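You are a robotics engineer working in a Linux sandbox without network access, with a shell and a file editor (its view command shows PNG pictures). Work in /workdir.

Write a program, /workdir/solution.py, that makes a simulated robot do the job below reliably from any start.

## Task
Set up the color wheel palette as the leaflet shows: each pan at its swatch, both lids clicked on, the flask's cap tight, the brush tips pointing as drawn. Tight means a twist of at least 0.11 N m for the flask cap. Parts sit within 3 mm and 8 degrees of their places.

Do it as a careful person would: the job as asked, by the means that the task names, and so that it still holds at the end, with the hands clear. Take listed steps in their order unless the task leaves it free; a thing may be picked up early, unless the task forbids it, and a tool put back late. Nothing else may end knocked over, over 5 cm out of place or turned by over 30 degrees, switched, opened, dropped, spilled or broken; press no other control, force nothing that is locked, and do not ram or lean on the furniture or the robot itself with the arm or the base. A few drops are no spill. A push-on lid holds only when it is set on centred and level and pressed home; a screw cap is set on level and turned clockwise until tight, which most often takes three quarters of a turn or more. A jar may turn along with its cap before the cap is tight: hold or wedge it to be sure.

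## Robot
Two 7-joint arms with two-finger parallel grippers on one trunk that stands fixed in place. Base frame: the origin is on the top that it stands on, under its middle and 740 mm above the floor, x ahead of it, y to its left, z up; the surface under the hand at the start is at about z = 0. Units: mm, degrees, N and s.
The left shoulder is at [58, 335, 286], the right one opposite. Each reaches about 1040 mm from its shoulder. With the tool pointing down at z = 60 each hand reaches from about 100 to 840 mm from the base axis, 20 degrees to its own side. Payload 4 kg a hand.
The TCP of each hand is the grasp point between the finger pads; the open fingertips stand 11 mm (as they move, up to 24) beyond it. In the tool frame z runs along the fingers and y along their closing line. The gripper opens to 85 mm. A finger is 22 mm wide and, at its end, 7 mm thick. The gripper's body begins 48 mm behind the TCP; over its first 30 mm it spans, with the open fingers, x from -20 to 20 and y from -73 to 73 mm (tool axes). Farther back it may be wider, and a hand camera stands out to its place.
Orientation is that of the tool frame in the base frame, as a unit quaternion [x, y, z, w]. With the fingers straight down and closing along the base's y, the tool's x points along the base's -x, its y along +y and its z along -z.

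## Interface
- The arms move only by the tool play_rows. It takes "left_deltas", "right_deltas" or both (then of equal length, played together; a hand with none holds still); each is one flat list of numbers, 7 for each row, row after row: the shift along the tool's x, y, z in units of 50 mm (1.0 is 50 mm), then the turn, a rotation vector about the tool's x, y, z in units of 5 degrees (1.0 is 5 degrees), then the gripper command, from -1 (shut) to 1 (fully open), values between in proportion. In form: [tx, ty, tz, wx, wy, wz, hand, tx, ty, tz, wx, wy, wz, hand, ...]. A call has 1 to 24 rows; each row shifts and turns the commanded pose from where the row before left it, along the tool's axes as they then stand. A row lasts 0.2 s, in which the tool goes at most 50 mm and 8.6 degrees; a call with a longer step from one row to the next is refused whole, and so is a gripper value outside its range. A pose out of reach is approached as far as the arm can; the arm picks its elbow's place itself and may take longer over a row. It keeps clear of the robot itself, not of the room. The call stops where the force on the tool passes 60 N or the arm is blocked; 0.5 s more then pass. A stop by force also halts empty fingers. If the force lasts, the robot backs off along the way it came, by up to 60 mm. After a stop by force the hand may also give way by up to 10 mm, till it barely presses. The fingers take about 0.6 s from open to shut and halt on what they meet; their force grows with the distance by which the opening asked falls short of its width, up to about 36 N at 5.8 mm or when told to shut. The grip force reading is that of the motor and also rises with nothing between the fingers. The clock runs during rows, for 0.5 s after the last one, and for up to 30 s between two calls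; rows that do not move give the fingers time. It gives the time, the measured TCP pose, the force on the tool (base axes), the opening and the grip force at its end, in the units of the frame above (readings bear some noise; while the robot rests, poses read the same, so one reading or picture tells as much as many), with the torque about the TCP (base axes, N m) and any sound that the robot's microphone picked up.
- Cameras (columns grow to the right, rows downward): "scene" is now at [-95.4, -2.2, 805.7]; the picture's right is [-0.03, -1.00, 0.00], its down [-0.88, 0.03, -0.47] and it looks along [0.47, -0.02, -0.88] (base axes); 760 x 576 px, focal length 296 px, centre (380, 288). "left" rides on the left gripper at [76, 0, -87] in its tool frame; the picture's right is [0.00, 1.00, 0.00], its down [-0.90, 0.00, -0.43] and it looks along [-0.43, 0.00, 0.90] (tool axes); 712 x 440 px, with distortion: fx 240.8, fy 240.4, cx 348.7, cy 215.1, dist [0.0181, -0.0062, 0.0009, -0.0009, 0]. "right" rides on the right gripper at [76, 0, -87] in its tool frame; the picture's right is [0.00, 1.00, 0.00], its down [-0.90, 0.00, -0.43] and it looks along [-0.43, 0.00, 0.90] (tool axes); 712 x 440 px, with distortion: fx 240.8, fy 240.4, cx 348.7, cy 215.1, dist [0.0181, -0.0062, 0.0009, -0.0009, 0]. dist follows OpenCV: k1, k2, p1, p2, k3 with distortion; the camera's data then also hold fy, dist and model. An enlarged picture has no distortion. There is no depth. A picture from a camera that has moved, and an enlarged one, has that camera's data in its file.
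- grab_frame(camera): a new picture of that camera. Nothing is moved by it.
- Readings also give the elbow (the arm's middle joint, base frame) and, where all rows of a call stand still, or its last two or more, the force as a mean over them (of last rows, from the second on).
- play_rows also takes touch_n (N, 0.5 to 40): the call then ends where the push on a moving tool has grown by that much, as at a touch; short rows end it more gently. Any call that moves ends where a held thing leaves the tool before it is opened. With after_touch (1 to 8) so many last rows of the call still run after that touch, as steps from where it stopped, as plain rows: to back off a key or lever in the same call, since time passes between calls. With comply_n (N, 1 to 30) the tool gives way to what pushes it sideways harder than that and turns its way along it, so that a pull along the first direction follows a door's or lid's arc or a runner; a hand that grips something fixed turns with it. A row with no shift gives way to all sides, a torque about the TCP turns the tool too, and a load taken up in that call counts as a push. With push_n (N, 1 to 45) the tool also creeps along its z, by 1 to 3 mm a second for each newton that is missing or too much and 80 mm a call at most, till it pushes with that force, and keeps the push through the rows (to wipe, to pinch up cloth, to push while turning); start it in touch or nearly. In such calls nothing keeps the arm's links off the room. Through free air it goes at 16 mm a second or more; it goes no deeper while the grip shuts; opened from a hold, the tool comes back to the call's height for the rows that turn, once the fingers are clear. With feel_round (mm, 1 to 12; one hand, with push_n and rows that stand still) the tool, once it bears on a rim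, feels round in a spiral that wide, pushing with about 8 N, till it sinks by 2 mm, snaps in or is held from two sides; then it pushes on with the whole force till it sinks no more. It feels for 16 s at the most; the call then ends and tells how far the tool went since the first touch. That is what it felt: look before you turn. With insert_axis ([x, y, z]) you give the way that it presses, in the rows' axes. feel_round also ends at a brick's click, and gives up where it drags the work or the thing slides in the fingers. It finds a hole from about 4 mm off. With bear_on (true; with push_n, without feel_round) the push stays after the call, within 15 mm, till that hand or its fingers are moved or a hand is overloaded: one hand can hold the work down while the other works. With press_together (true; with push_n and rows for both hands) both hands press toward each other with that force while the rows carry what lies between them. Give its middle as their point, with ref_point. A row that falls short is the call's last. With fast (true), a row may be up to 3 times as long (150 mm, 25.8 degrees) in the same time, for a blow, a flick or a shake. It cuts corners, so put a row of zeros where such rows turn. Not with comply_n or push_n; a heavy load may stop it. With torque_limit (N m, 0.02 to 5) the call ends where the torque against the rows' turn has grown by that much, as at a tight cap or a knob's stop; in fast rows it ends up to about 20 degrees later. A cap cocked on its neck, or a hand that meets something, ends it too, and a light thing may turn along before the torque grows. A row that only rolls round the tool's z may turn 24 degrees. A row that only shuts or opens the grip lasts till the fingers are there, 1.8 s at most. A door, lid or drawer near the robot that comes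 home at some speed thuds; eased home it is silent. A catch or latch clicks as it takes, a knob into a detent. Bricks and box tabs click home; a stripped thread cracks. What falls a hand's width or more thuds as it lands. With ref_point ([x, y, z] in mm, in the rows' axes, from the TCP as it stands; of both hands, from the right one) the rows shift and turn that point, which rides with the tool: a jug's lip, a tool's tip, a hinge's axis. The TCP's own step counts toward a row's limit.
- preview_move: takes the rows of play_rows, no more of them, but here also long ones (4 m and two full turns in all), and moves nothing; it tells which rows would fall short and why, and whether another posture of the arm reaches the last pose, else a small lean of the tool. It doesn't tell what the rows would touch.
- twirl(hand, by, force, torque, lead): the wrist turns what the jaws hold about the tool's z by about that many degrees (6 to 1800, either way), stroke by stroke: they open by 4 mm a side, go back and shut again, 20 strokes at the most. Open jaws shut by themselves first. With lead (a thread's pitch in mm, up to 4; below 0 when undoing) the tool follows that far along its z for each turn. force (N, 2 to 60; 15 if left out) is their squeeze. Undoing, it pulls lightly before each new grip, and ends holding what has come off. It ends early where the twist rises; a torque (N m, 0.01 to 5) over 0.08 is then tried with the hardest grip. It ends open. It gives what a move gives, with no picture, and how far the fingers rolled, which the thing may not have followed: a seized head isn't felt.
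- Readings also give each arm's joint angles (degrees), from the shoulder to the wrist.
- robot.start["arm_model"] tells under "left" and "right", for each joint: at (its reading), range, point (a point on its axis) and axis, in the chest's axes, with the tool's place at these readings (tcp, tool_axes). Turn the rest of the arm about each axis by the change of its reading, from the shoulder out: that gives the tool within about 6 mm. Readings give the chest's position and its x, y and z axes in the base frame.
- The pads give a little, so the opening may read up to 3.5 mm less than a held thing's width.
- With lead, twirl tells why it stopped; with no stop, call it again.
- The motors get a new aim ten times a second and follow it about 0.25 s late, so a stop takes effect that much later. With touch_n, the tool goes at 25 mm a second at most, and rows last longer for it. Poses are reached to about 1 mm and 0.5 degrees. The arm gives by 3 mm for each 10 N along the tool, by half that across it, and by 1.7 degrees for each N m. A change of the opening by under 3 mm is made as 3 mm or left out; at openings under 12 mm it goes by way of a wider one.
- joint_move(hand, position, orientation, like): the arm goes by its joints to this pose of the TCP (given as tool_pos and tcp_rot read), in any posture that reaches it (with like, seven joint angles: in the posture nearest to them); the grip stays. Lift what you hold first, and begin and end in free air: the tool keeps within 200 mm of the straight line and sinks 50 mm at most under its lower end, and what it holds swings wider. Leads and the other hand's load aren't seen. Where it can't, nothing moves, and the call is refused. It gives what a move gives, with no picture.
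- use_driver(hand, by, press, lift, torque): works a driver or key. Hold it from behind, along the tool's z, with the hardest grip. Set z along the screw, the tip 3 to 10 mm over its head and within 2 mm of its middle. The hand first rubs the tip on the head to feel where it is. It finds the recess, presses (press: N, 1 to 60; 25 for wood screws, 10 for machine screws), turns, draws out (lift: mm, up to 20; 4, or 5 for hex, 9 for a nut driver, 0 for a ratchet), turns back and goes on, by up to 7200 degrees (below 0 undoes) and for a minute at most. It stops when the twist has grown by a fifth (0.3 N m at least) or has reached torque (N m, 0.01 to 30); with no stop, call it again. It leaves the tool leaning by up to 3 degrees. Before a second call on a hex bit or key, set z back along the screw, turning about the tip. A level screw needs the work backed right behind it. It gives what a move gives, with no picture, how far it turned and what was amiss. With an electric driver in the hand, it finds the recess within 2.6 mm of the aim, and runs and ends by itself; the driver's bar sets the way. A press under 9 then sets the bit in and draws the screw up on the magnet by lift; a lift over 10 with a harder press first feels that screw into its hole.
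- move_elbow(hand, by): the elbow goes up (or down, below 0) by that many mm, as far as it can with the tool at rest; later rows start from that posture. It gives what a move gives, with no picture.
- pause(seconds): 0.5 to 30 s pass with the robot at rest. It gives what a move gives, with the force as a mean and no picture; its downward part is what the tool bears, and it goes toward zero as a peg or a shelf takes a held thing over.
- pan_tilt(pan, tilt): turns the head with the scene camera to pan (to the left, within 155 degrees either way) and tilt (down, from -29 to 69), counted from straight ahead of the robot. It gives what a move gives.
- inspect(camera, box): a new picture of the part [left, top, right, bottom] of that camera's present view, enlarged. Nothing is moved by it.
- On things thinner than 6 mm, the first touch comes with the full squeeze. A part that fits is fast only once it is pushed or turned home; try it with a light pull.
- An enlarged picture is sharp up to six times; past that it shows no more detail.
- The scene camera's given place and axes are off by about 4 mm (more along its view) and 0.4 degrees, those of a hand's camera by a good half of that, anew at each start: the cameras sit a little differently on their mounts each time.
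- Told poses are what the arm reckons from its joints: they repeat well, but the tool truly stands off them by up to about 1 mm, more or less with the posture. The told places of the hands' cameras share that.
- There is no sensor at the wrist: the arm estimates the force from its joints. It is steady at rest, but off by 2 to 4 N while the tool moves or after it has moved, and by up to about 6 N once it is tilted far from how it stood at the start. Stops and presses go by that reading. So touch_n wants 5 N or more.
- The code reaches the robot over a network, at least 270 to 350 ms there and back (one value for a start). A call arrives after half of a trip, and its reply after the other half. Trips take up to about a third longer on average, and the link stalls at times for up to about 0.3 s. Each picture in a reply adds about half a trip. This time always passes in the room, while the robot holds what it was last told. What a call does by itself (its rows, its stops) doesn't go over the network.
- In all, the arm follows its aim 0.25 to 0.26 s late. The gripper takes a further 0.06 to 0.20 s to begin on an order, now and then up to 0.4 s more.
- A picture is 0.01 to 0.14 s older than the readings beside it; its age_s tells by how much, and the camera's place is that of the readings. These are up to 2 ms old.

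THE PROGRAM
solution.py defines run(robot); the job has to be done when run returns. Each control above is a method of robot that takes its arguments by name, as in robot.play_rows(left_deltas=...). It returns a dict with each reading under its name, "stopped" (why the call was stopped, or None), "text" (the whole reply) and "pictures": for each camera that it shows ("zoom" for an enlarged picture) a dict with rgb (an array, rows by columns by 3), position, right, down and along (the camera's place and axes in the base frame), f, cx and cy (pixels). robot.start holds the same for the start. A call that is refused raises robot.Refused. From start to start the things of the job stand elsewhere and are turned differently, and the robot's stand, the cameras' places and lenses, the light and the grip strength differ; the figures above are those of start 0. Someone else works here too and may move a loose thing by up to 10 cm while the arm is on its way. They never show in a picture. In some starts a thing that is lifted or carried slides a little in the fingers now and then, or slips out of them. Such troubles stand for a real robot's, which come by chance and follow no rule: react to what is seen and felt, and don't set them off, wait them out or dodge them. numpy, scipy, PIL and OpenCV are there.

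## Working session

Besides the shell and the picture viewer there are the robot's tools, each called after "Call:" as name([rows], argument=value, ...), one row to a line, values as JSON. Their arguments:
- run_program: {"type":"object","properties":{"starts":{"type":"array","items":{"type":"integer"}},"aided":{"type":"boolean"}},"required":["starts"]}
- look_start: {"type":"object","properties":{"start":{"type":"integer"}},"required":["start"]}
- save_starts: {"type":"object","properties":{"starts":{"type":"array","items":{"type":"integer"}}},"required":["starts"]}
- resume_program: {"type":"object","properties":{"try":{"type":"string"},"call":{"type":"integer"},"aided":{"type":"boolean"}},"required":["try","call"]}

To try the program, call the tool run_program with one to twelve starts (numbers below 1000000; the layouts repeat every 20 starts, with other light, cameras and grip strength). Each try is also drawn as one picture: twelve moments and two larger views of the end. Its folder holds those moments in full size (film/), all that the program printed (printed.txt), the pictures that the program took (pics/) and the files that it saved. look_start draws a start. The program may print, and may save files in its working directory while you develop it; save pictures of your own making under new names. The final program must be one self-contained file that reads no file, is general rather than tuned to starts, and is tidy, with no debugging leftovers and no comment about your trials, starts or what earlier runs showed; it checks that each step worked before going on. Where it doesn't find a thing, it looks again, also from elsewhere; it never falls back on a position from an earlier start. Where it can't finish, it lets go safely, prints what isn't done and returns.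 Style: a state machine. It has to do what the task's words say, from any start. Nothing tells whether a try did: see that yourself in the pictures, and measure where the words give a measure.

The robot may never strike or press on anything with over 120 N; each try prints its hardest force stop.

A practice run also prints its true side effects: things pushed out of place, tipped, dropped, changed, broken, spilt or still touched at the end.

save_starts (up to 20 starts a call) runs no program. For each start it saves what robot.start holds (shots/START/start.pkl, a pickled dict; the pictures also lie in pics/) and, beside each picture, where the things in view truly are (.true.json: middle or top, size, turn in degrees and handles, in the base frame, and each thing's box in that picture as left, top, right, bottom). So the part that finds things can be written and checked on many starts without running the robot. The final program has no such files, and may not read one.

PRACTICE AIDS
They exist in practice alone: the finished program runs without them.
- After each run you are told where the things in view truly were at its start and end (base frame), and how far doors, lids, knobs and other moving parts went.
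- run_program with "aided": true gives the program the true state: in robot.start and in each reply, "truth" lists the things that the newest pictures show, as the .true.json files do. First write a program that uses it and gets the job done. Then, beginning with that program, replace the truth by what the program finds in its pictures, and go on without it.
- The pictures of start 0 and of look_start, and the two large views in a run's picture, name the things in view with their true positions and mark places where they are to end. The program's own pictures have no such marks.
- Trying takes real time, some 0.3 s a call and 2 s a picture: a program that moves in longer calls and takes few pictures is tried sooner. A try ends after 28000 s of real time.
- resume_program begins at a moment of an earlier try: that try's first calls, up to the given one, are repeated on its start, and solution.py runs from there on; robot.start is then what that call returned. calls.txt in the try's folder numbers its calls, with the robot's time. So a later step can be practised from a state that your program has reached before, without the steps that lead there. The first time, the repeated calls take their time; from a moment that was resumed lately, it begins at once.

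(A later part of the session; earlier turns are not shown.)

Call:
run_program(starts=[2,3,7,6,8,9], aided=true)

```text
start 2: the program ran to its end; ended at 890 s after 480 calls; force stops 0; side effects: none; picture: runs/016_start2/film.png
truly, at the start (base frame, mm): lemon whole pan middle [315.0, 294.0, 12.0], turned -16.0 degrees; ochre whole pan middle [240.0, 297.0, 12.0], turned 3.0 degrees; orange whole pan middle [426.0, 297.0, 12.0], turned -3.0 degrees; scarlet whole pan middle [426.0, 245.0, 12.0], turned -6.0 degrees; rose whole pan middle [364.0, 245.0, 12.0], turned 0.0 degrees; violet whole pan middle [278.0, 422.0, 6.0], turned 163.0 degrees; ultramarine whole pan middle [364.0, 297.0, 12.0], turned 0.0 degrees; turquoise whole pan middle [240.0, 245.0, 12.0], turned 5.0 degrees; sap green whole pan middle [302.0, 245.0, 12.0], turned 0.0 degrees; umber whole pan middle [217.0, 386.0, 10.0], turned -46.0 degrees; gray whole pan middle [444.0, 356.0, 12.0], turned -172.0 degrees; black whole pan middle [354.0, 355.0, 12.0], turned -167.0 degrees; dipper cup middle [115.0, -161.0, 12.0], turned 63.0 degrees; dipper cup middle [110.0, -252.0, 12.0], turned 102.0 degrees; square water flask middle [383.0, -170.0, 33.0], turned -87.0 degrees; red travel brush middle [445.0, -203.0, 23.0], turned -156.0 degrees
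truly, at the end (base frame, mm): lemon whole pan middle [428.0, 73.0, 29.0], turned 0.0 degrees; ochre whole pan middle [417.0, 29.0, 29.0], turned -30.0 degrees; orange whole pan middle [384.0, -4.0, 29.0], turned -60.0 degrees; scarlet whole pan middle [340.0, -16.0, 29.0], turned 90.0 degrees; rose whole pan middle [296.0, -2.0, 29.0], turned 60.0 degrees; violet whole pan middle [264.0, 29.0, 29.0], turned -150.0 degrees; ultramarine whole pan middle [253.0, 73.0, 29.0], turned 0.0 degrees; turquoise whole pan middle [265.0, 117.0, 29.0], turned -30.0 degrees; sap green whole pan middle [296.0, 149.0, 29.0], turned -60.0 degrees; umber whole pan middle [339.0, 161.0, 29.0], turned -90.0 degrees; gray whole pan middle [384.0, 149.0, 29.0], turned -120.0 degrees; black whole pan middle [416.0, 118.0, 29.0], turned -150.0 degrees; dipper cup middle [340.0, 120.0, 35.0], turned 11.0 degrees; dipper cup middle [340.0, 27.0, 35.0], turned 86.0 degrees; square water flask middle [340.0, 74.0, 50.0], turned -90.0 degrees; red travel brush middle [329.0, -68.0, 35.0], turned 55.0 degrees
green brush, approach: it is not seen twice in one place
The palette is set up.

start 3: the program ran to its end; ended at 1049 s after 571 calls; force stops 0; side effects: none; picture: runs/016_start3/film.png
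truly, at the start (base frame, mm): lemon whole pan middle [250.0, 317.0, 12.0], turned 159.0 degrees; ochre whole pan middle [190.0, 297.0, 12.0], turned 3.0 degrees; orange whole pan middle [407.0, 302.0, 12.0], turned 17.0 degrees; scarlet whole pan middle [389.0, 248.0, 12.0], turned -32.0 degrees; rose whole pan middle [314.0, 245.0, 12.0], turned 0.0 degrees; violet whole pan middle [260.0, 388.0, 10.0], turned 40.0 degrees; ultramarine whole pan middle [314.0, 297.0, 12.0], turned 0.0 degrees; turquoise whole pan middle [190.0, 245.0, 12.0], turned 5.0 degrees; sap green whole pan middle [252.0, 245.0, 12.0], turned 0.0 degrees; umber whole pan middle [190.0, 349.0, 12.0], turned 4.0 degrees; gray whole pan middle [376.0, 349.0, 12.0], turned 1.0 degrees; black whole pan middle [314.0, 349.0, 12.0], turned 2.0 degrees; dipper cup middle [97.0, -167.0, 12.0], turned -128.0 degrees; dipper cup middle [95.0, -245.0, 12.0], turned 176.0 degrees; square water flask middle [333.0, -170.0, 33.0], turned -87.0 degrees; red travel brush middle [395.0, -203.0, 23.0], turned -160.0 degrees
truly, at the end (base frame, mm): lemon whole pan middle [379.0, 73.0, 29.0], turned 179.0 degrees; ochre whole pan middle [366.0, 29.0, 29.0], turned -30.0 degrees; orange whole pan middle [335.0, -3.0, 29.0], turned -60.0 degrees; scarlet whole pan middle [290.0, -15.0, 29.0], turned -90.0 degrees; rose whole pan middle [246.0, -4.0, 29.0], turned 60.0 degrees; violet whole pan middle [214.0, 30.0, 29.0], turned -150.0 degrees; ultramarine whole pan middle [202.0, 74.0, 29.0], turned 0.0 degrees; turquoise whole pan middle [214.0, 117.0, 29.0], turned -30.0 degrees; sap green whole pan middle [246.0, 149.0, 29.0], turned -61.0 degrees; umber whole pan middle [291.0, 162.0, 29.0], turned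 -90.0 degrees; gray whole pan middle [334.0, 150.0, 29.0], turned 60.0 degrees; black whole pan middle [367.0, 117.0, 29.0], turned 29.0 degrees; dipper cup middle [290.0, 120.0, 35.0], turned -123.0 degrees; dipper cup middle [290.0, 26.0, 35.0], turned 177.0 degrees; square water flask middle [290.0, 73.0, 50.0], turned -89.0 degrees; red travel brush middle [279.0, -67.0, 35.0], turned -90.0 degrees
left cup's lid, seat: it does not go into its seat
left cup's lid, grasp: it is not where it was seen
right cup's lid, grasp: the fingers met something
right cup's lid, grasp: the fingers met something
right cup's lid, grasp: the fingers met something
green brush, approach: it is not seen twice in one place
The palette is set up.

start 7: the program ran to its end; ended at 1251 s after 671 calls; force stops 0; side effects: none; picture: runs/016_start7/film.png
truly, at the start (base frame, mm): lemon whole pan middle [302.0, 347.0, 12.0], turned 4.0 degrees; ochre whole pan middle [240.0, 347.0, 12.0], turned 3.0 degrees; orange whole pan middle [426.0, 347.0, 12.0], turned -3.0 degrees; scarlet whole pan middle [445.0, 280.0, 12.0], turned 121.0 degrees; rose whole pan middle [373.0, 300.0, 12.0], turned 57.0 degrees; violet whole pan middle [281.0, 440.0, 9.0], turned 115.0 degrees; ultramarine whole pan middle [364.0, 347.0, 12.0], turned 0.0 degrees; turquoise whole pan middle [240.0, 295.0, 12.0], turned 5.0 degrees; sap green whole pan middle [302.0, 295.0, 12.0], turned 0.0 degrees; gray whole pan middle [426.0, 399.0, 12.0], turned 1.0 degrees; black whole pan middle [364.0, 399.0, 12.0], turned 2.0 degrees; dipper cup middle [90.0, -125.0, 12.0], turned -145.0 degrees; dipper cup middle [100.0, -204.0, 12.0], turned 63.0 degrees; square water flask middle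 [383.0, -120.0, 33.0], turned -87.0 degrees; red travel brush middle [445.0, -153.0, 23.0], turned -155.0 degrees; green travel brush middle [485.0, -156.0, 23.0], turned -95.0 degrees
truly, at the end (base frame, mm): lemon whole pan middle [429.0, 122.0, 29.0], turned 0.0 degrees; ochre whole pan middle [417.0, 79.0, 29.0], turned -30.0 degrees; orange whole pan middle [383.0, 47.0, 29.0], turned -60.0 degrees; scarlet whole pan middle [340.0, 34.0, 29.0], turned 90.0 degrees; rose whole pan middle [296.0, 46.0, 29.0], turned 60.0 degrees; violet whole pan middle [264.0, 79.0, 29.0], turned 30.0 degrees; ultramarine whole pan middle [252.0, 122.0, 29.0], turned 0.0 degrees; turquoise whole pan middle [264.0, 167.0, 29.0], turned -30.0 degrees; sap green whole pan middle [296.0, 199.0, 29.0], turned -60.0 degrees; umber whole pan middle [341.0, 211.0, 29.0], turned -90.0 degrees; gray whole pan middle [384.0, 199.0, 29.0], turned 60.0 degrees; black whole pan middle [416.0, 167.0, 29.0], turned 30.0 degrees; dipper cup middle [340.0, 169.0, 35.0], turned -149.0 degrees; dipper cup middle [340.0, 76.0, 35.0], turned 48.0 degrees; square water flask middle [340.0, 123.0, 50.0], turned -90.0 degrees; red travel brush middle [328.0, -18.0, 35.0], turned 52.0 degrees
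violet pan, seat: it does not go into its seat
umber pan, approach: no hand can bring it to its place
umber pan, seat: it has slid too far in the fingers
umber pan, recover: it slipped out of the fingers
umber pan, seat: it has slid too far in the fingers
umber pan, seat: it has slid too far in the fingers
umber pan, seat: it has slid too far in the fingers
umber pan, seat: it has slid too far in the fingers
flask's cap, seat: it has slid too far in the fingers
The palette is set up.

start 6: the program ran to its end; ended at 1017 s after 556 calls; force stops 0; side effects: none; picture: runs/016_start6/film.png
truly, at the start (base frame, mm): lemon whole pan middle [302.0, 297.0, 12.0], turned 4.0 degrees; ochre whole pan middle [205.0, 334.0, 11.0], turned 169.0 degrees; orange whole pan middle [426.0, 297.0, 12.0], turned -3.0 degrees; scarlet whole pan middle [417.0, 228.0, 12.0], turned 174.0 degrees; rose whole pan middle [364.0, 245.0, 12.0], turned 0.0 degrees; violet whole pan middle [302.0, 349.0, 12.0], turned -6.0 degrees; ultramarine whole pan middle [364.0, 297.0, 12.0], turned 0.0 degrees; turquoise whole pan middle [240.0, 245.0, 12.0], turned 5.0 degrees; sap green whole pan middle [302.0, 245.0, 12.0], turned 0.0 degrees; umber whole pan middle [228.0, 416.0, 6.0], turned 93.0 degrees; gray whole pan middle [441.0, 349.0, 12.0], turned -69.0 degrees; black whole pan middle [364.0, 349.0, 12.0], turned 2.0 degrees; dipper cup middle [290.0, -344.0, 12.0], turned -174.0 degrees; dipper cup middle [103.0, -237.0, 12.0], turned -110.0 degrees; square water flask middle [383.0, -170.0, 33.0], turned -87.0 degrees; red travel brush middle [445.0, -203.0, 23.0], turned -157.0 degrees
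truly, at the end (base frame, mm): lemon whole pan middle [429.0, 73.0, 29.0], turned 1.0 degrees; ochre whole pan middle [417.0, 30.0, 29.0], turned 150.0 degrees; orange whole pan middle [384.0, -3.0, 29.0], turned -60.0 degrees; scarlet whole pan middle [340.0, -15.0, 29.0], turned 90.0 degrees; rose whole pan middle [296.0, -4.0, 29.0], turned 60.0 degrees; violet whole pan middle [264.0, 28.0, 29.0], turned 30.0 degrees; ultramarine whole pan middle [252.0, 73.0, 29.0], turned 0.0 degrees; turquoise whole pan middle [264.0, 117.0, 29.0], turned -30.0 degrees; sap green whole pan middle [297.0, 149.0, 29.0], turned -60.0 degrees; umber whole pan middle [341.0, 161.0, 29.0], turned 90.0 degrees; gray whole pan middle [385.0, 149.0, 29.0], turned -120.0 degrees; black whole pan middle [417.0, 117.0, 29.0], turned 30.0 degrees; dipper cup middle [340.0, 27.0, 35.0], turned -159.0 degrees; dipper cup middle [340.0, 120.0, 35.0], turned 175.0 degrees; square water flask middle [340.0, 73.0, 50.0], turned -89.0 degrees; red travel brush middle [329.0, -67.0, 35.0], turned -90.0 degrees
ochre pan, grasp: it is not where it was seen
ochre pan, grasp: it is not where it was seen
ochre pan, grasp: it is not where it was seen
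lemon pan, grasp: the fingers did not close on it
green brush, approach: it is not seen twice in one place
green brush, verify: it does not sit in its seat
The palette is set up.

start 8: the program ran to its end; ended at 2258 s after 999 calls; force stops 0; side effects: none; picture: runs/016_start8/film.png
truly, at the start (base frame, mm): lemon whole pan middle [302.0, 147.0, 12.0], turned 4.0 degrees; ochre whole pan middle [235.0, 168.0, 12.0], turned -175.0 degrees; orange whole pan middle [412.0, 161.0, 12.0], turned 20.0 degrees; scarlet whole pan middle [426.0, 95.0, 12.0], turned -6.0 degrees; rose whole pan middle [364.0, 95.0, 12.0], turned 0.0 degrees; violet whole pan middle [328.0, 273.0, 6.0], turned -109.0 degrees; ultramarine whole pan middle [364.0, 147.0, 12.0], turned 0.0 degrees; turquoise whole pan middle [240.0, 95.0, 12.0], turned 5.0 degrees; sap green whole pan middle [302.0, 95.0, 12.0], turned 0.0 degrees; umber whole pan middle [232.0, 289.0, 6.0], turned 47.0 degrees; gray whole pan middle [426.0, 199.0, 12.0], turned 1.0 degrees; black whole pan middle [364.0, 199.0, 12.0], turned 2.0 degrees; dipper cup middle [181.0, -313.0, 12.0], turned -48.0 degrees; square water flask middle [383.0, -320.0, 33.0], turned -87.0 degrees; red travel brush middle [445.0, -353.0, 23.0], turned -155.0 degrees; green travel brush middle [485.0, -356.0, 23.0], turned -95.0 degrees
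truly, at the end (base frame, mm): lemon whole pan middle [428.0, -77.0, 29.0], turned 0.0 degrees; ochre whole pan middle [416.0, -121.0, 29.0], turned 151.0 degrees; orange whole pan middle [384.0, -153.0, 29.0], turned -60.0 degrees; scarlet whole pan middle [340.0, -165.0, 29.0], turned 90.0 degrees; rose whole pan middle [296.0, -153.0, 29.0], turned 59.0 degrees; violet whole pan middle [328.0, 273.0, 6.0], turned -109.0 degrees; ultramarine whole pan middle [252.0, -77.0, 29.0], turned 0.0 degrees; turquoise whole pan middle [263.0, -33.0, 29.0], turned -30.0 degrees; sap green whole pan middle [296.0, -1.0, 29.0], turned -60.0 degrees; umber whole pan middle [340.0, 12.0, 29.0], turned 90.0 degrees; gray whole pan middle [383.0, -1.0, 29.0], turned 60.0 degrees; black whole pan middle [416.0, -33.0, 29.0], turned 31.0 degrees; dipper cup middle [340.0, -30.0, 35.0], turned -39.0 degrees; dipper cup middle [340.0, -123.0, 35.0], turned -173.0 degrees; square water flask middle [340.0, -77.0, 50.0], turned -90.0 degrees; red travel brush middle [329.0, -217.0, 35.0], turned -90.0 degrees
violet pan, grasp: it is not where it was seen
violet pan, search: it was not found
violet pan, search: it was not found
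green brush, approach: it is not seen twice in one place
violet pan, search: it was not found
violet pan, search: it was not found
violet pan, search: it was not found
violet pan, search: it was not found
Not done: violet pan.

start 9: the program ran to its end; ended at 954 s after 510 calls; force stops 0; side effects: none; picture: runs/016_start9/film.png
truly, at the start (base frame, mm): lemon whole pan middle [302.0, 347.0, 12.0], turned 4.0 degrees; ochre whole pan middle [204.0, 346.0, 11.0], turned 57.0 degrees; orange whole pan middle [426.0, 347.0, 12.0], turned -3.0 degrees; scarlet whole pan middle [426.0, 295.0, 12.0], turned -6.0 degrees; rose whole pan middle [364.0, 295.0, 12.0], turned 0.0 degrees; violet whole pan middle [302.0, 399.0, 12.0], turned -6.0 degrees; ultramarine whole pan middle [364.0, 347.0, 12.0], turned 0.0 degrees; turquoise whole pan middle [240.0, 295.0, 12.0], turned 5.0 degrees; sap green whole pan middle [302.0, 295.0, 12.0], turned 0.0 degrees; umber whole pan middle [233.0, 422.0, 12.0], turned -5.0 degrees; gray whole pan middle [426.0, 399.0, 12.0], turned 1.0 degrees; black whole pan middle [364.0, 399.0, 12.0], turned 2.0 degrees; dipper cup middle [140.0, -131.0, 12.0], turned -153.0 degrees; dipper cup middle [117.0, -202.0, 12.0], turned -147.0 degrees; square water flask middle [383.0, -120.0, 33.0], turned -87.0 degrees; red travel brush middle [445.0, -153.0, 23.0], turned -162.0 degrees
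truly, at the end (base frame, mm): lemon whole pan middle [427.0, 123.0, 29.0], turned 0.0 degrees; ochre whole pan middle [416.0, 78.0, 29.0], turned -30.0 degrees; orange whole pan middle [384.0, 47.0, 29.0], turned -60.0 degrees; scarlet whole pan middle [340.0, 34.0, 29.0], turned 90.0 degrees; rose whole pan middle [296.0, 48.0, 29.0], turned 60.0 degrees; violet whole pan middle [264.0, 79.0, 29.0], turned 30.0 degrees; ultramarine whole pan middle [252.0, 123.0, 29.0], turned 0.0 degrees; turquoise whole pan middle [264.0, 167.0, 29.0], turned -30.0 degrees; sap green whole pan middle [297.0, 199.0, 29.0], turned -61.0 degrees; umber whole pan middle [340.0, 210.0, 29.0], turned -90.0 degrees; gray whole pan middle [384.0, 199.0, 29.0], turned 60.0 degrees; black whole pan middle [417.0, 168.0, 29.0], turned 30.0 degrees; dipper cup middle [340.0, 169.0, 35.0], turned -132.0 degrees; dipper cup middle [340.0, 77.0, 35.0], turned -157.0 degrees; square water flask middle [340.0, 123.0, 50.0], turned -90.0 degrees; red travel brush middle [328.0, -18.0, 35.0], turned 67.0 degrees
right cup's lid, grasp: it is not where it was seen
right cup's lid, grasp: it is not where it was seen
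green brush, approach: it is not seen twice in one place
The palette is set up.
```

```bash
cd /workdir; ls; ls runs | tail -20; wc -l src/*.py; cat mk.sh; cat lg.py
```

```text
c1.py
col.pkl
d0.txt
d1.py
d1.txt
d10.py
d11.py
d12.py
d2.py
d3.py
d4.py
d5.py
d6.py
d7.py
d8.py
d9.py
dd.py
dev.py
dv.py
e.py
e1.py
e2.py
e3.py
e4.py
e5.py
e6.py
ed.py
g1.py
g2.py
g3.py
g4.py
k1.py
lg.py
lib0.py
lib1.py
m1.py
m2.py
m3.py
mk.sh
off0.pkl
p1.py
p2.py
p3.py
pics
q1.py
q2.py
rec0.pkl
rec1.pkl
rp.py
runs
shots
solution.py
src
start0
t1.py
tile.py
v
x1.py
011_start37
011_start38
011_start39
011_start45
011_start47
012_start0
013_start1
013_start2
013_start3
013_start4
013_start5
013_start7
014_start0
015_start0
016_start2
016_start3
016_start6
016_start7
016_start8
016_start9
   91 src/00_head.py
  245 src/10_shapes.py
  130 src/15_kit.py
  223 src/17_find.py
   73 src/20_chain.py
  220 src/30_robot.py
  108 src/40_plan.py
  458 src/50_job.py
 1548 total
#!/bin/sh
# mk.sh [dev|extra files]: builds solution.py
cd /workdir; cat src/*.py "$@" > solution.py; python -m pyflakes solution.py 2>/dev/null; python -c "import solution"
"""lg.py run step-name [from-state]: the log of one step"""
import sys,re,glob
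run=glob.glob('runs/'+sys.argv[1]+'*')[0]; name=sys.argv[2]; on=False; n=0
states=sys.argv[3].split(',') if len(sys.argv)>3 else None
for l in open(run+'/log.txt'):
    if l.startswith('=='): on=(name in l) and (states is None or l.split()[1] in states)
    if on and not l.startswith('  stock') and ' inspect ' not in l:
        l=re.sub(r'\s+',' ',l.rstrip()).replace('stopped in row','stop row').replace('; the commanded pose is now the measured one','').replace('play_rows ','').replace("the force on the tool changed by as much as was asked","TOUCH").split("; the commanded")[0]
        print(l[:230])
```

```bash
cd /workdir; cat src/00_head.py src/10_shapes.py src/15_kit.py
```

```text
"""Sets up the color wheel palette as its leaflet shows.

Lengths are in mm, angles in degrees, forces in N. A pose is a 4 x 4 matrix.
A part's frame has its origin in the middle of its foot, z up, x along its length.
"""
import contextlib
import copy
import functools
import itertools
from dataclasses import dataclass
from enum import Enum, auto

import cv2
import numpy as np
from numpy.linalg import inv, norm
from scipy import ndimage
from scipy.optimize import least_squares, linear_sum_assignment
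from scipy.spatial.transform import Rotation

UP = np.array([0.0, 0.0, 1.0])


# ------------------------------------------------------------------ poses

def pose(position=(0, 0, 0), rotation=np.eye(3)):
    count = np.broadcast_shapes(np.shape(position)[:-1], np.shape(rotation)[:-2])
    matrix = np.tile(np.eye(4), (*count, 1, 1))
    matrix[..., :3, :3], matrix[..., :3, 3] = rotation, position
    return matrix


def turn(vector):
    return Rotation.from_rotvec(vector, degrees=True).as_matrix()


def turn_of(rotation):
    return Rotation.from_matrix(rotation).as_rotvec(degrees=True)


def yawed(angle):
    return turn(np.multiply.outer(angle, UP))


def shifted(frame, shift):
    moved = frame.copy()
    moved[..., :3, 3] += shift
    return moved


def apply(frame, points):
    return np.asarray(points, float) @ np.swapaxes(frame[..., :3, :3], -1, -2) + (
        frame[..., None, :3, 3] if frame.ndim > 2 else frame[:3, 3])


def unit(vectors):
    return vectors / np.maximum(norm(vectors, axis=-1, keepdims=True), 1e-9)


def yaw_of(frame):
    return np.degrees(np.arctan2(frame[..., 1, 0] - frame[..., 0, 1], frame[..., 0, 0] + frame[..., 1, 1]))


def tilt_of(frame):
    return np.degrees(np.arccos(np.clip(frame[2, 2], -1, 1)))


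def wrapped(angle, period=360.0):
    return (angle + period / 2) % period - period / 2


def angle_between(first, second):
    cosine = ((first[..., :3, :3] * second[..., :3, :3]).sum((-1, -2)) - 1) / 2
    return np.degrees(np.arccos(np.clip(cosine, -1, 1)))


def tool_down(yaw, lean=0.0):
    """Fingers down; at yaw 0 the camera is on the robot's side, and a lean raises it."""
    return yawed(yaw) @ turn([0, 180 + lean, 0])


def level(frame):
    return pose(frame[:3, 3], yawed(yaw_of(frame)))


def between(start, end, share, spin=0.0):
    """The pose at a share of the straight way from start to end, turning about the vertical by about spin."""
    share = np.asarray(share, float)
    spin = spin + wrapped(yaw_of(end @ inv(start)) - spin)
    rest = turn_of(inv(start)[..., :3, :3] @ yawed(-spin) @ end[..., :3, :3])
    return pose(start[..., :3, 3] + share[..., None] * (end - start)[..., :3, 3],
                yawed(share * spin) @ start[..., :3, :3] @ turn(share[..., None] * rest))


# ------------------------------------------------------------------ shapes

@dataclass
class Solid:
    """A block with rounded upright corners, standing on the origin of its frame."""
    frame: np.ndarray
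    size: tuple
    corner: float = 0.0

    def at(self, frame):
        return Solid(frame @ self.frame, self.size, self.corner)

    def local(self, points):
        return apply(inv(self.frame), points) - UP * self.size[2] / 2

    def distance(self, points):
        beyond = np.abs(self.local(points)) - np.array(self.size) / 2
        across = norm(np.maximum(beyond[..., :2] + self.corner, 0), axis=-1) - self.corner
        return np.maximum(across, beyond[..., 2])

    def hides(self, eye, points):
        start, half = self.local(eye), np.array(self.size) / 2 + 0.4
        way = self.local(points) - start + 1e-9
        first, second = (-half - start) / way, (half - start) / way
        enters, leaves = np.minimum(first, second).max(-1), np.maximum(first, second).min(-1)
        return (enters < leaves) & (enters > 0) & (enters < 1)

    def skin(self, spacing):
        """Points all over its surface."""
        lines = [np.linspace(-side / 2, side / 2, int(side / spacing) + 2) for side in self.size]
        points = np.array(list(itertools.product(*lines)))
        points = points[(np.abs(points) >= np.array(self.size) / 2).any(1)]
        core = np.array(self.size[:2]) / 2 - self.corner
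        inner = np.clip(points[:, :2], -core, core)
        rest = points[:, :2] - inner
        points[:, :2] = inner + unit(rest) * np.abs(rest).max(1, keepdims=True)
        return apply(self.frame, points + UP * self.size[2] / 2)


def block(xs, ys, zs, corner=0.0):
    size = tuple(abs(high - low) for low, high in (xs, ys, zs))
    return Solid(pose([np.mean(xs), np.mean(ys), min(zs)]), size, corner)


def post(x, y, radius, zs):
    return block((x - radius, x + radius), (y - radius, y + radius), zs, radius)


# An edge shows while the cosine between its outward way and the way to the eye lies in its window.
ALWAYS, NEAR, FAR, CONTOUR = (-1, 1), (0.15, 1), (-1, -0.02), (-0.131, 0.131)
# Outward across an edge the picture gets whiter or darker, changes between red and green, or changes in any way.
WHITER, DARKER, HUE, ANY = 1, -1, 2, 0
EDGE = np.dtype([("point", float, 3), ("along", float, 3), ("out", float, 3),
                 ("change", float), ("window", float, 2)])


def edges(points, along, out, change, window=ALWAYS):
    made = np.zeros(len(points), EDGE)
    made["point"], made["along"], made["out"] = points, along, out
    made["change"], made["window"] = change, window
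    return made


def moved(model, frame):
    made = model.copy()
    made["point"] = apply(frame, model["point"])
    made["along"], made["out"] = (model[name] @ frame[:3, :3].T for name in ("along", "out"))
    return made


def spokes(angles):
    angles = np.radians(angles)
    return np.column_stack([np.cos(angles), np.sin(angles), 0 * angles])


def circle(radius, z, *look, angles=range(0, 360, 9)):
    out = spokes(angles)
    return edges(out * radius + UP * z, np.cross(UP, out), out, *look)


def rectangle(half_x, half_y, z, *look, corner=2.0, spacing=2.5):
    sides = []
    for out, (away, half) in zip(spokes([0, 90, 180, 270]), [(half_x, half_y), (half_y, half_x)] * 2):
        along = np.cross(UP, out)
        steps = np.linspace(corner - half, half - corner, int(2 * half / spacing))
        sides.append(edges(out * away + steps[:, None] * along + UP * z, along, out, *look))
    return np.concatenate(sides)


def barrel(radius, zs, angles=range(0, 360, 15), change=ANY, flare=0.0):
    """The lines in which an upright cylinder, or a cone that flares by so much, ends for the eye."""
    out = spokes(angles)
    return np.concatenate([edges(out * (radius + flare * (z - zs[0])) + UP * z, unit(UP + flare * out),
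                                 unit(out - flare * UP), change, CONTOUR) for z in zs])


# ------------------------------------------------------------------ pictures

class View:
    """A picture without distortion, its camera's pose, and the solids that block its sight."""

    def __init__(self, tiles, mount=np.eye(4), blinds=()):
        first = tiles[0]
        axes = Rotation.from_matrix(np.transpose([first["right"], first["down"], first["along"]]))
        self.told = pose(first["position"], axes.as_matrix())
        self.frame, self.blinds, self.focal = self.told @ mount, list(blinds), first["f"]
        spans = np.array([(np.array([[0, 0], tile["rgb"].shape[1::-1]]) - (tile["cx"], tile["cy"]))
                          * self.focal / tile["f"] for tile in tiles])
        self.centre = -spans[:, 0].min(0) - 0.5
        self.size = np.round(spans[:, 1].max(0) - spans[:, 0].min(0)).astype(int)
        self.rgb = np.zeros((self.size[1], self.size[0], 3), np.uint8)
        for tile in tiles:
            scale = self.focal / tile["f"]
            offset = self.centre - scale * (np.array([tile["cx"], tile["cy"]]) - 0.5)
            cv2.warpAffine(np.ascontiguousarray(tile["rgb"]), np.column_stack([np.eye(2) * scale, offset]),
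                           self.size.tolist(), self.rgb, borderMode=cv2.BORDER_TRANSPARENT)

    @property
    def eye(self):
        return self.frame[:3, 3]

    def behind(self, solids):
        """The same view with more solids in its way."""
        view = copy.copy(self)
        view.blinds = [*self.blinds, *solids]
        return view

    def project(self, points):
        local = (points - self.eye) @ self.frame[:3, :3]
        return local[..., :2] / np.maximum(local[..., 2:], 1) * self.focal + self.centre

    def onto(self, pixels, z):
        """Where the pixels' rays meet the level z."""
        flat = (np.asarray(pixels) - self.centre) / self.focal
        rays = np.concatenate([flat, np.ones_like(flat[..., :1])], -1) @ self.frame[:3, :3].T
        return self.eye + rays * (z - self.eye[2]) / np.minimum(rays[..., 2:], -0.1)

    def grain(self, points):
        """The size of a pixel at the points."""
        return (points - self.eye) @ self.frame[:3, 2] / self.focal

    def sees(self, points, blinds=()):
        pixels = self.project(points)
        seen = ((pixels > 6) & (pixels < self.size - 7)).all(-1)
        for solid in [*self.blinds, *blinds]:
            seen &= ~solid.hides(self.eye, points)
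        return seen

    def colours(self, points):
        pixels = self.project(points).reshape(-1, 2).astype(np.float32)
        padded = np.resize(pixels, (len(pixels) // 1024 + 1, 1024, 2))
        found = cv2.remap(self.rgb, padded, None, cv2.INTER_LINEAR, borderMode=cv2.BORDER_REPLICATE)
        return found.reshape(-1, 3)[:len(pixels)].reshape(points.shape).astype(np.float32)

    def visible(self, model, frames, blinds=()):
        """The edges' points and ways along and across, as the eye sees them, and which show."""
        points = apply(frames, model["point"])
        along, out = (model[name] @ np.swapaxes(frames[..., :3, :3], -1, -2) for name in ("along", "out"))
        across = unit(np.cross(self.eye - points, along))
        facing = (np.cross(along, across) * out).sum(-1)
        shown = (facing >= model["window"][:, 0]) & (facing <= model["window"][:, 1])
        shown[shown] = self.sees(points[shown], blinds)
        return points, along, across * np.sign((across * out).sum(-1, keepdims=True)), shown

    def find_edges(self, points, along, across, change, reach):
        """How far across each edge the picture has it, and how clearly (0 to 1)."""
        step = max(0.5 * np.median(self.grain(points)), reach / 14)
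        offsets = step * np.arange(-int(reach / step) - 4, int(reach / step) + 5)
        profile = self.colours(points[:, None, None] + offsets[:, None, None] * across[:, None, None]
                               + np.linspace(-0.8, 0.8, 5)[:, None] * along[:, None, None]).mean(2)
        slope = 4 * ndimage.gaussian_filter1d(channels(profile), 1.3, axis=1, order=1)
        clarity = np.tanh(contrast(slope, change[:, None]) / 80)
        peaks = (clarity[:, 1:-1] > clarity[:, :-2]) & (clarity[:, 1:-1] >= clarity[:, 2:])
        nearness = np.exp(-0.7 * (offsets[1:-1] / (reach + step)) ** 2) * (abs(offsets[1:-1]) < reach + step)
        best = np.argmax(peaks * np.sqrt(np.maximum(clarity[:, 1:-1], 0)) * nearness, axis=1)
        before, peak, after = (np.arctanh(0.999 * clarity[np.arange(len(best)), best + k]) for k in range(3))
        fine = np.clip(0.5 * (before - after) / np.minimum(before - 2 * peak + after, -1e-6), -1, 1)
        return offsets[best + 1] + step * fine, np.clip(8 * peak - 0.3, 0, 1) * (best > 0)


def channels(colours):
    """Red, green and blue with their whiteness and redness."""
    red, green = colours[..., :1], colours[..., 1:2]
    return np.concatenate([colours, colours.min(-1, keepdims=True), 150 * (red - green) / (red + green + 20)], -1)


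def contrast(step, change):
    """How much of a step in the channels is of the wanted sort."""
    return np.select([change == ANY, change == HUE], [norm(step[..., :3], axis=-1) / 1.5, abs(step[..., 4])],
                     change * step[..., 3])


def nudged(frame, step, pivot):
    """The frame shifted by step[:3] and turned about the pivot by step[3:]."""
    rotation = turn(step[..., 3:])
    return pose(rotation @ (frame[:3, 3] - pivot) + pivot + step[..., :3], rotation @ frame[:3, :3])


def equations(view, model, frame, reach, blinds):
    """For each edge that shows: its place, the way across, its miss, its weight, and if it agrees."""
    points, along, across, shown = view.visible(model, frame, blinds)
    points, along, across = points[shown], along[shown], across[shown]
    if not shown.any():
        return points, across, *np.zeros((3, 0))
    miss, clarity = view.find_edges(points, along, across, model["change"][shown], reach)
    noise = 0.1 + 0.4 * view.grain(points)
    weight = clarity / (noise ** 2 + 0.1 * reach ** 2) / (1 + (miss / (noise + 0.3 * reach)) ** 2) ** 2
    return points, across, miss, weight, clarity * (np.abs(miss) < 0.15 + 1.5 * noise)


def fit(model, view, guess, spread, reach=2.5, axes=np.eye(3), blinds=()):
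    """The pose that lays the model's edges on the picture's, and the share of edges that agree.

    spread: how far the guess may be off along and about the given axes.
    """
    frame, total = guess, np.zeros(6)
    basis = np.kron(np.eye(2), axes)
    stiffness = basis @ np.diag(1 / np.square(spread)) @ basis.T
    middle = model["point"].mean(0)
    for span in np.geomspace(reach, 0.5, 7):
        points, across, miss, weight, agree = equations(view, model, frame, span, blinds)
        if len(points) < 12:
            return guess, 0.0
        pivot = apply(frame, middle)
        effect = np.hstack([across, np.radians(np.cross(points - pivot, across))])
        weighted = effect.T * weight / 3
        step = np.linalg.solve(weighted @ effect + stiffness, weighted @ miss - stiffness @ total)
        frame, total = nudged(frame, step, pivot), total + step
    return frame, agree.mean()


def best_guess(model, view, guesses, blinds=()):
    """The guess at which the model's edges meet most contrast."""
    points, _, across, shown = view.visible(model, guesses, blinds)
    step = channels(view.colours(points + 0.7 * across)) - channels(view.colours(points - 0.7 * across))
    score = (np.tanh(contrast(step, model["change"]) / 40) * shown).sum(1) / (shown.sum(1) + 10)
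    return guesses[np.argmax(score)]


def tries(frame, pivot, *spans, axes=np.eye(3)):
    """The frame nudged by every mix of the six spans' steps, along and about the axes."""
    steps = np.array(list(itertools.product(*spans)), float)
    return nudged(frame, steps @ np.kron(np.eye(2), axes.T), pivot)


# ------------------------------------------------------------------ the kit

MAT_TOP, WHEEL_TOP = 6.0, 23.0
# What stands by the wheel, in its frame: the board, the leaning leaflets behind it, the brushes' cradles.
LEAFLET_FOOT = 178.0
BOARD = block((-126, 126), (-197, 133), (-WHEEL_TOP, 0), 18)
FIXTURES = [BOARD, block((0, 20), (-700, 700), (0, 310)).at(pose([LEAFLET_FOOT, 0, -WHEEL_TOP], turn([0, 28, 0]))),
            *(block((x - 3, x + 3), (-180, -132), (0, 14)) for x in (-60, 0))]

# Each paint: its swatch's bearing on the wheel, and its colour beside a white of 250.
PAINTS = {"scarlet": (-90, (211, 19, 21)), "orange": (-60, (240, 103, 22)),
          "ochre": (-30, (191, 138, 27)), "lemon": (0, (250, 242, 102)),
          "turquoise": (150, (11, 186, 194)), "ultramarine": (180, (30, 64, 218)),
          "violet": (-150, (137, 44, 190)), "rose": (-120, (241, 107, 188)),
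          "black": (30, (24, 24, 25)), "gray": (60, (112, 117, 127)),
          "umber": (90, (94, 40, 19)), "sap green": (120, (70, 176, 32))}


@dataclass(eq=False)
class Kind:
    name: str
    body: Solid
    period: float        # the turn about z after which it looks the same; 0 if round
    model: np.ndarray    # its edges
    patch: tuple         # its plain patch: the height, and the ranges of length and width
    spots: np.ndarray    # where its colour shows
    whites: np.ndarray   # where it is white
    tints: dict          # the colours that it comes in
    hold: float          # the height of the fingertips over its foot in a grip
    sunk: float          # how deep it sits in or over its seat
    yaws: tuple = (0,)   # the turns to try on its patch's direction
    raised: float = 0.0  # how high it mostly lies over the ground
    drawn_on: float = 0  # how much lower it sits once it is fastened


def grid(xs, ys, zs):
    return np.array(list(itertools.product(xs, ys, zs)), float)


def brush_edges():
    """The edges of a brush's handle: its sides, the taper and the end of its butt, and its front end."""
    top, butt = spokes(range(105, 256, 10)), spokes(range(130, 231, 20))
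    upright = [barrel(4.8, range(-50, 49, 7), change=HUE),
               barrel(2.0, np.arange(-59.5, -56, 0.8), change=HUE, flare=0.5),
               edges(butt * 1.8 - UP * 60, np.cross(UP, butt), -UP, HUE),
               edges(top * 4.8 + UP * 50, np.cross(UP, top), UP, HUE)]
    return moved(np.concatenate(upright), pose([0, 0, 4.8], turn([0, 90, 0])))


def flask_edges():
    corner = moved(barrel(4.5, range(5, 38, 4), range(0, 91, 15)), pose([14.5, 14.5, 0]))
    return np.concatenate([
        circle(6.4, 53, WHITER, angles=range(0, 360, 15)), circle(9.3, 52.4, ANY, FAR),
        rectangle(18.9, 18.9, 39, ANY, (-0.55, -0.02), corner=5),
        rectangle(17, 17, 42, ANY, (-1, -0.55), corner=5), rectangle(19, 19, 1, ANY, NEAR, corner=5),
        *(moved(corner, pose(rotation=yawed(angle))) for angle in range(0, 360, 90))])


NOWHERE = np.zeros((0, 3))
PAN = Kind("pan", block((-16, 16), (-10, 10), (0, 11), 1), 180,
           np.concatenate([rectangle(15.04, 9, 11.05, WHITER), rectangle(16.1, 10.05, 10.9, DARKER),
                           rectangle(15.7, 9.7, 1.05, ANY, NEAR)]),
           (11, (17, 40), (9, 25)), grid(range(-12, 13, 4), range(-6, 7, 4), [11]),
           rectangle(15.5, 9.5, 11, ANY)["point"],
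           {f"{name} pan": colour for name, (_, colour) in PAINTS.items()}, 4.3, 4.8, (-4, 0, 4))
CUP = Kind("cup", post(0, 0, 18, (0, 24)), 0,
           np.concatenate([circle(14.97, 24, WHITER), circle(18, 23, ANY, FAR), circle(18, 1, ANY, NEAR),
                           circle(17.05, 24, DARKER, NEAR), barrel(18.1, range(4, 21, 4))]),
           (24, (25, 36), (21, 34)), grid(range(-8, 9, 4), range(-8, 9, 4), [24]),
           circle(16, 24, ANY)["point"], {"cup": (120, 118, 115)}, 14.0, 5.1)
LID = Kind("lid", post(0, 0, 21, (0, 11)), 0,
           np.concatenate([circle(21.1, 10, ANY, FAR), circle(21, 0, ANY, NEAR),
                           circle(20.1, 11, ANY, NEAR), barrel(21.1, (3, 6))]),
           (9, (35, 58), (33, 50)), grid(range(-12, 13, 6), range(-12, 13, 6), [11]),
           NOWHERE, {"lid": (35, 90, 190)}, 2.5, 5.4, drawn_on=0.8)
FLASK = Kind("flask", block((-19, 19), (-19, 19), (0, 53), 4.5), 90, flask_edges(),
             (53, (9, 16), (7, 15)), grid((-3, 0, 3), (-3, 0, 3), [53]),
             NOWHERE, {"flask": (55, 88, 95)}, 27.0, 8.0, range(-44, 45, 4))
CAP = Kind("cap", post(0, 0, 14, (0, 13.5)), 0,
           np.concatenate([circle(13.8, 12.7, ANY, FAR), circle(13.9, 0.3, ANY, NEAR),
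                           circle(12.9, 13.5, ANY, NEAR), barrel(14, (3, 6, 9))]),
           (11, (21, 44), (20, 36)), grid(range(-8, 9, 4), range(-8, 9, 4), [13.5]),
           NOWHERE, {"cap": (56, 55, 56)}, 4.0, 2.0, drawn_on=7.3)
BRUSH = Kind("brush", block((-60, 103), (-4.8, 4.8), (0, 9.6), 1), 360, brush_edges(),
             (5, (92, 128), (6, 16)), grid(range(-45, 46, 6), (-3, 3), [8]),
             NOWHERE, {"red brush": (170, 22, 20), "green brush": (35, 115, 50)}, -4.0, 6.0,
             (-2, -1, 0, 1, 2), 10.0)
KINDS = (PAN, CUP, LID, FLASK, CAP, BRUSH)


@dataclass(eq=False)
class Step:
    """One part of the leaflet: its seat in the wheel's frame, or on the part of an earlier step."""
    name: str
    kind: Kind
    tint: str
    seat: np.ndarray
    under: "Step" = None
    placed: np.ndarray = None    # where its part was seen to sit, in the wheel's frame
    setbacks: int = 0


def leaflet():
    steps = [Step(f"{name} pan", PAN, f"{name} pan", pose(rotation=yawed(bearing)) @ pose([88, 0, 0]))
             for name, (bearing, _) in PAINTS.items()]
    cups = [Step(f"{side} cup", CUP, "cup", pose([0, y, 0])) for side, y in (("left", 46.2), ("right", -46.2))]
    lids = [Step(f"{cup.name}'s lid", LID, "lid", pose([0, 0, 18.6]), cup) for cup in cups]
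    flask = Step("flask", FLASK, "flask", pose())
    return [*steps, *cups, *lids, flask, Step("flask's cap", CAP, "cap", pose([0, 0, 51]), flask),
            Step("green brush", BRUSH, "green brush", pose([-30, -171, 7.2])),
            Step("red brush", BRUSH, "red brush", pose([-30, -141, 7.2]))]


def wheel_edges():
    """The rims of the wheel's wells, and its swatches."""
    well = np.concatenate([
        moved(np.concatenate([rectangle(16.43, 10.4, 3.7, WHITER, corner=2.5, spacing=5),
                              rectangle(18.98, 12.96, 4.8, DARKER, corner=4, spacing=5)]), pose([88, 0, 0])),
        circle(118.26, 0, ANY, angles=range(-7, 8, 2))])
    ring = np.concatenate([circle(18.53, 3.93, WHITER, angles=range(0, 360, 15)),
                           circle(21.51, 5.05, DARKER, angles=range(0, 360, 15))])
    return np.concatenate([
        *(moved(well, pose(rotation=yawed(angle))) for angle in range(0, 360, 30)),
        *(moved(ring, pose([0, y, 0])) for y in (-46.2, 46.2)),
        rectangle(19.49, 19.49, 6.9, WHITER, spacing=4), rectangle(22.6, 22.6, 8, DARKER, corner=4, spacing=4)])


WHEEL = wheel_edges()
```

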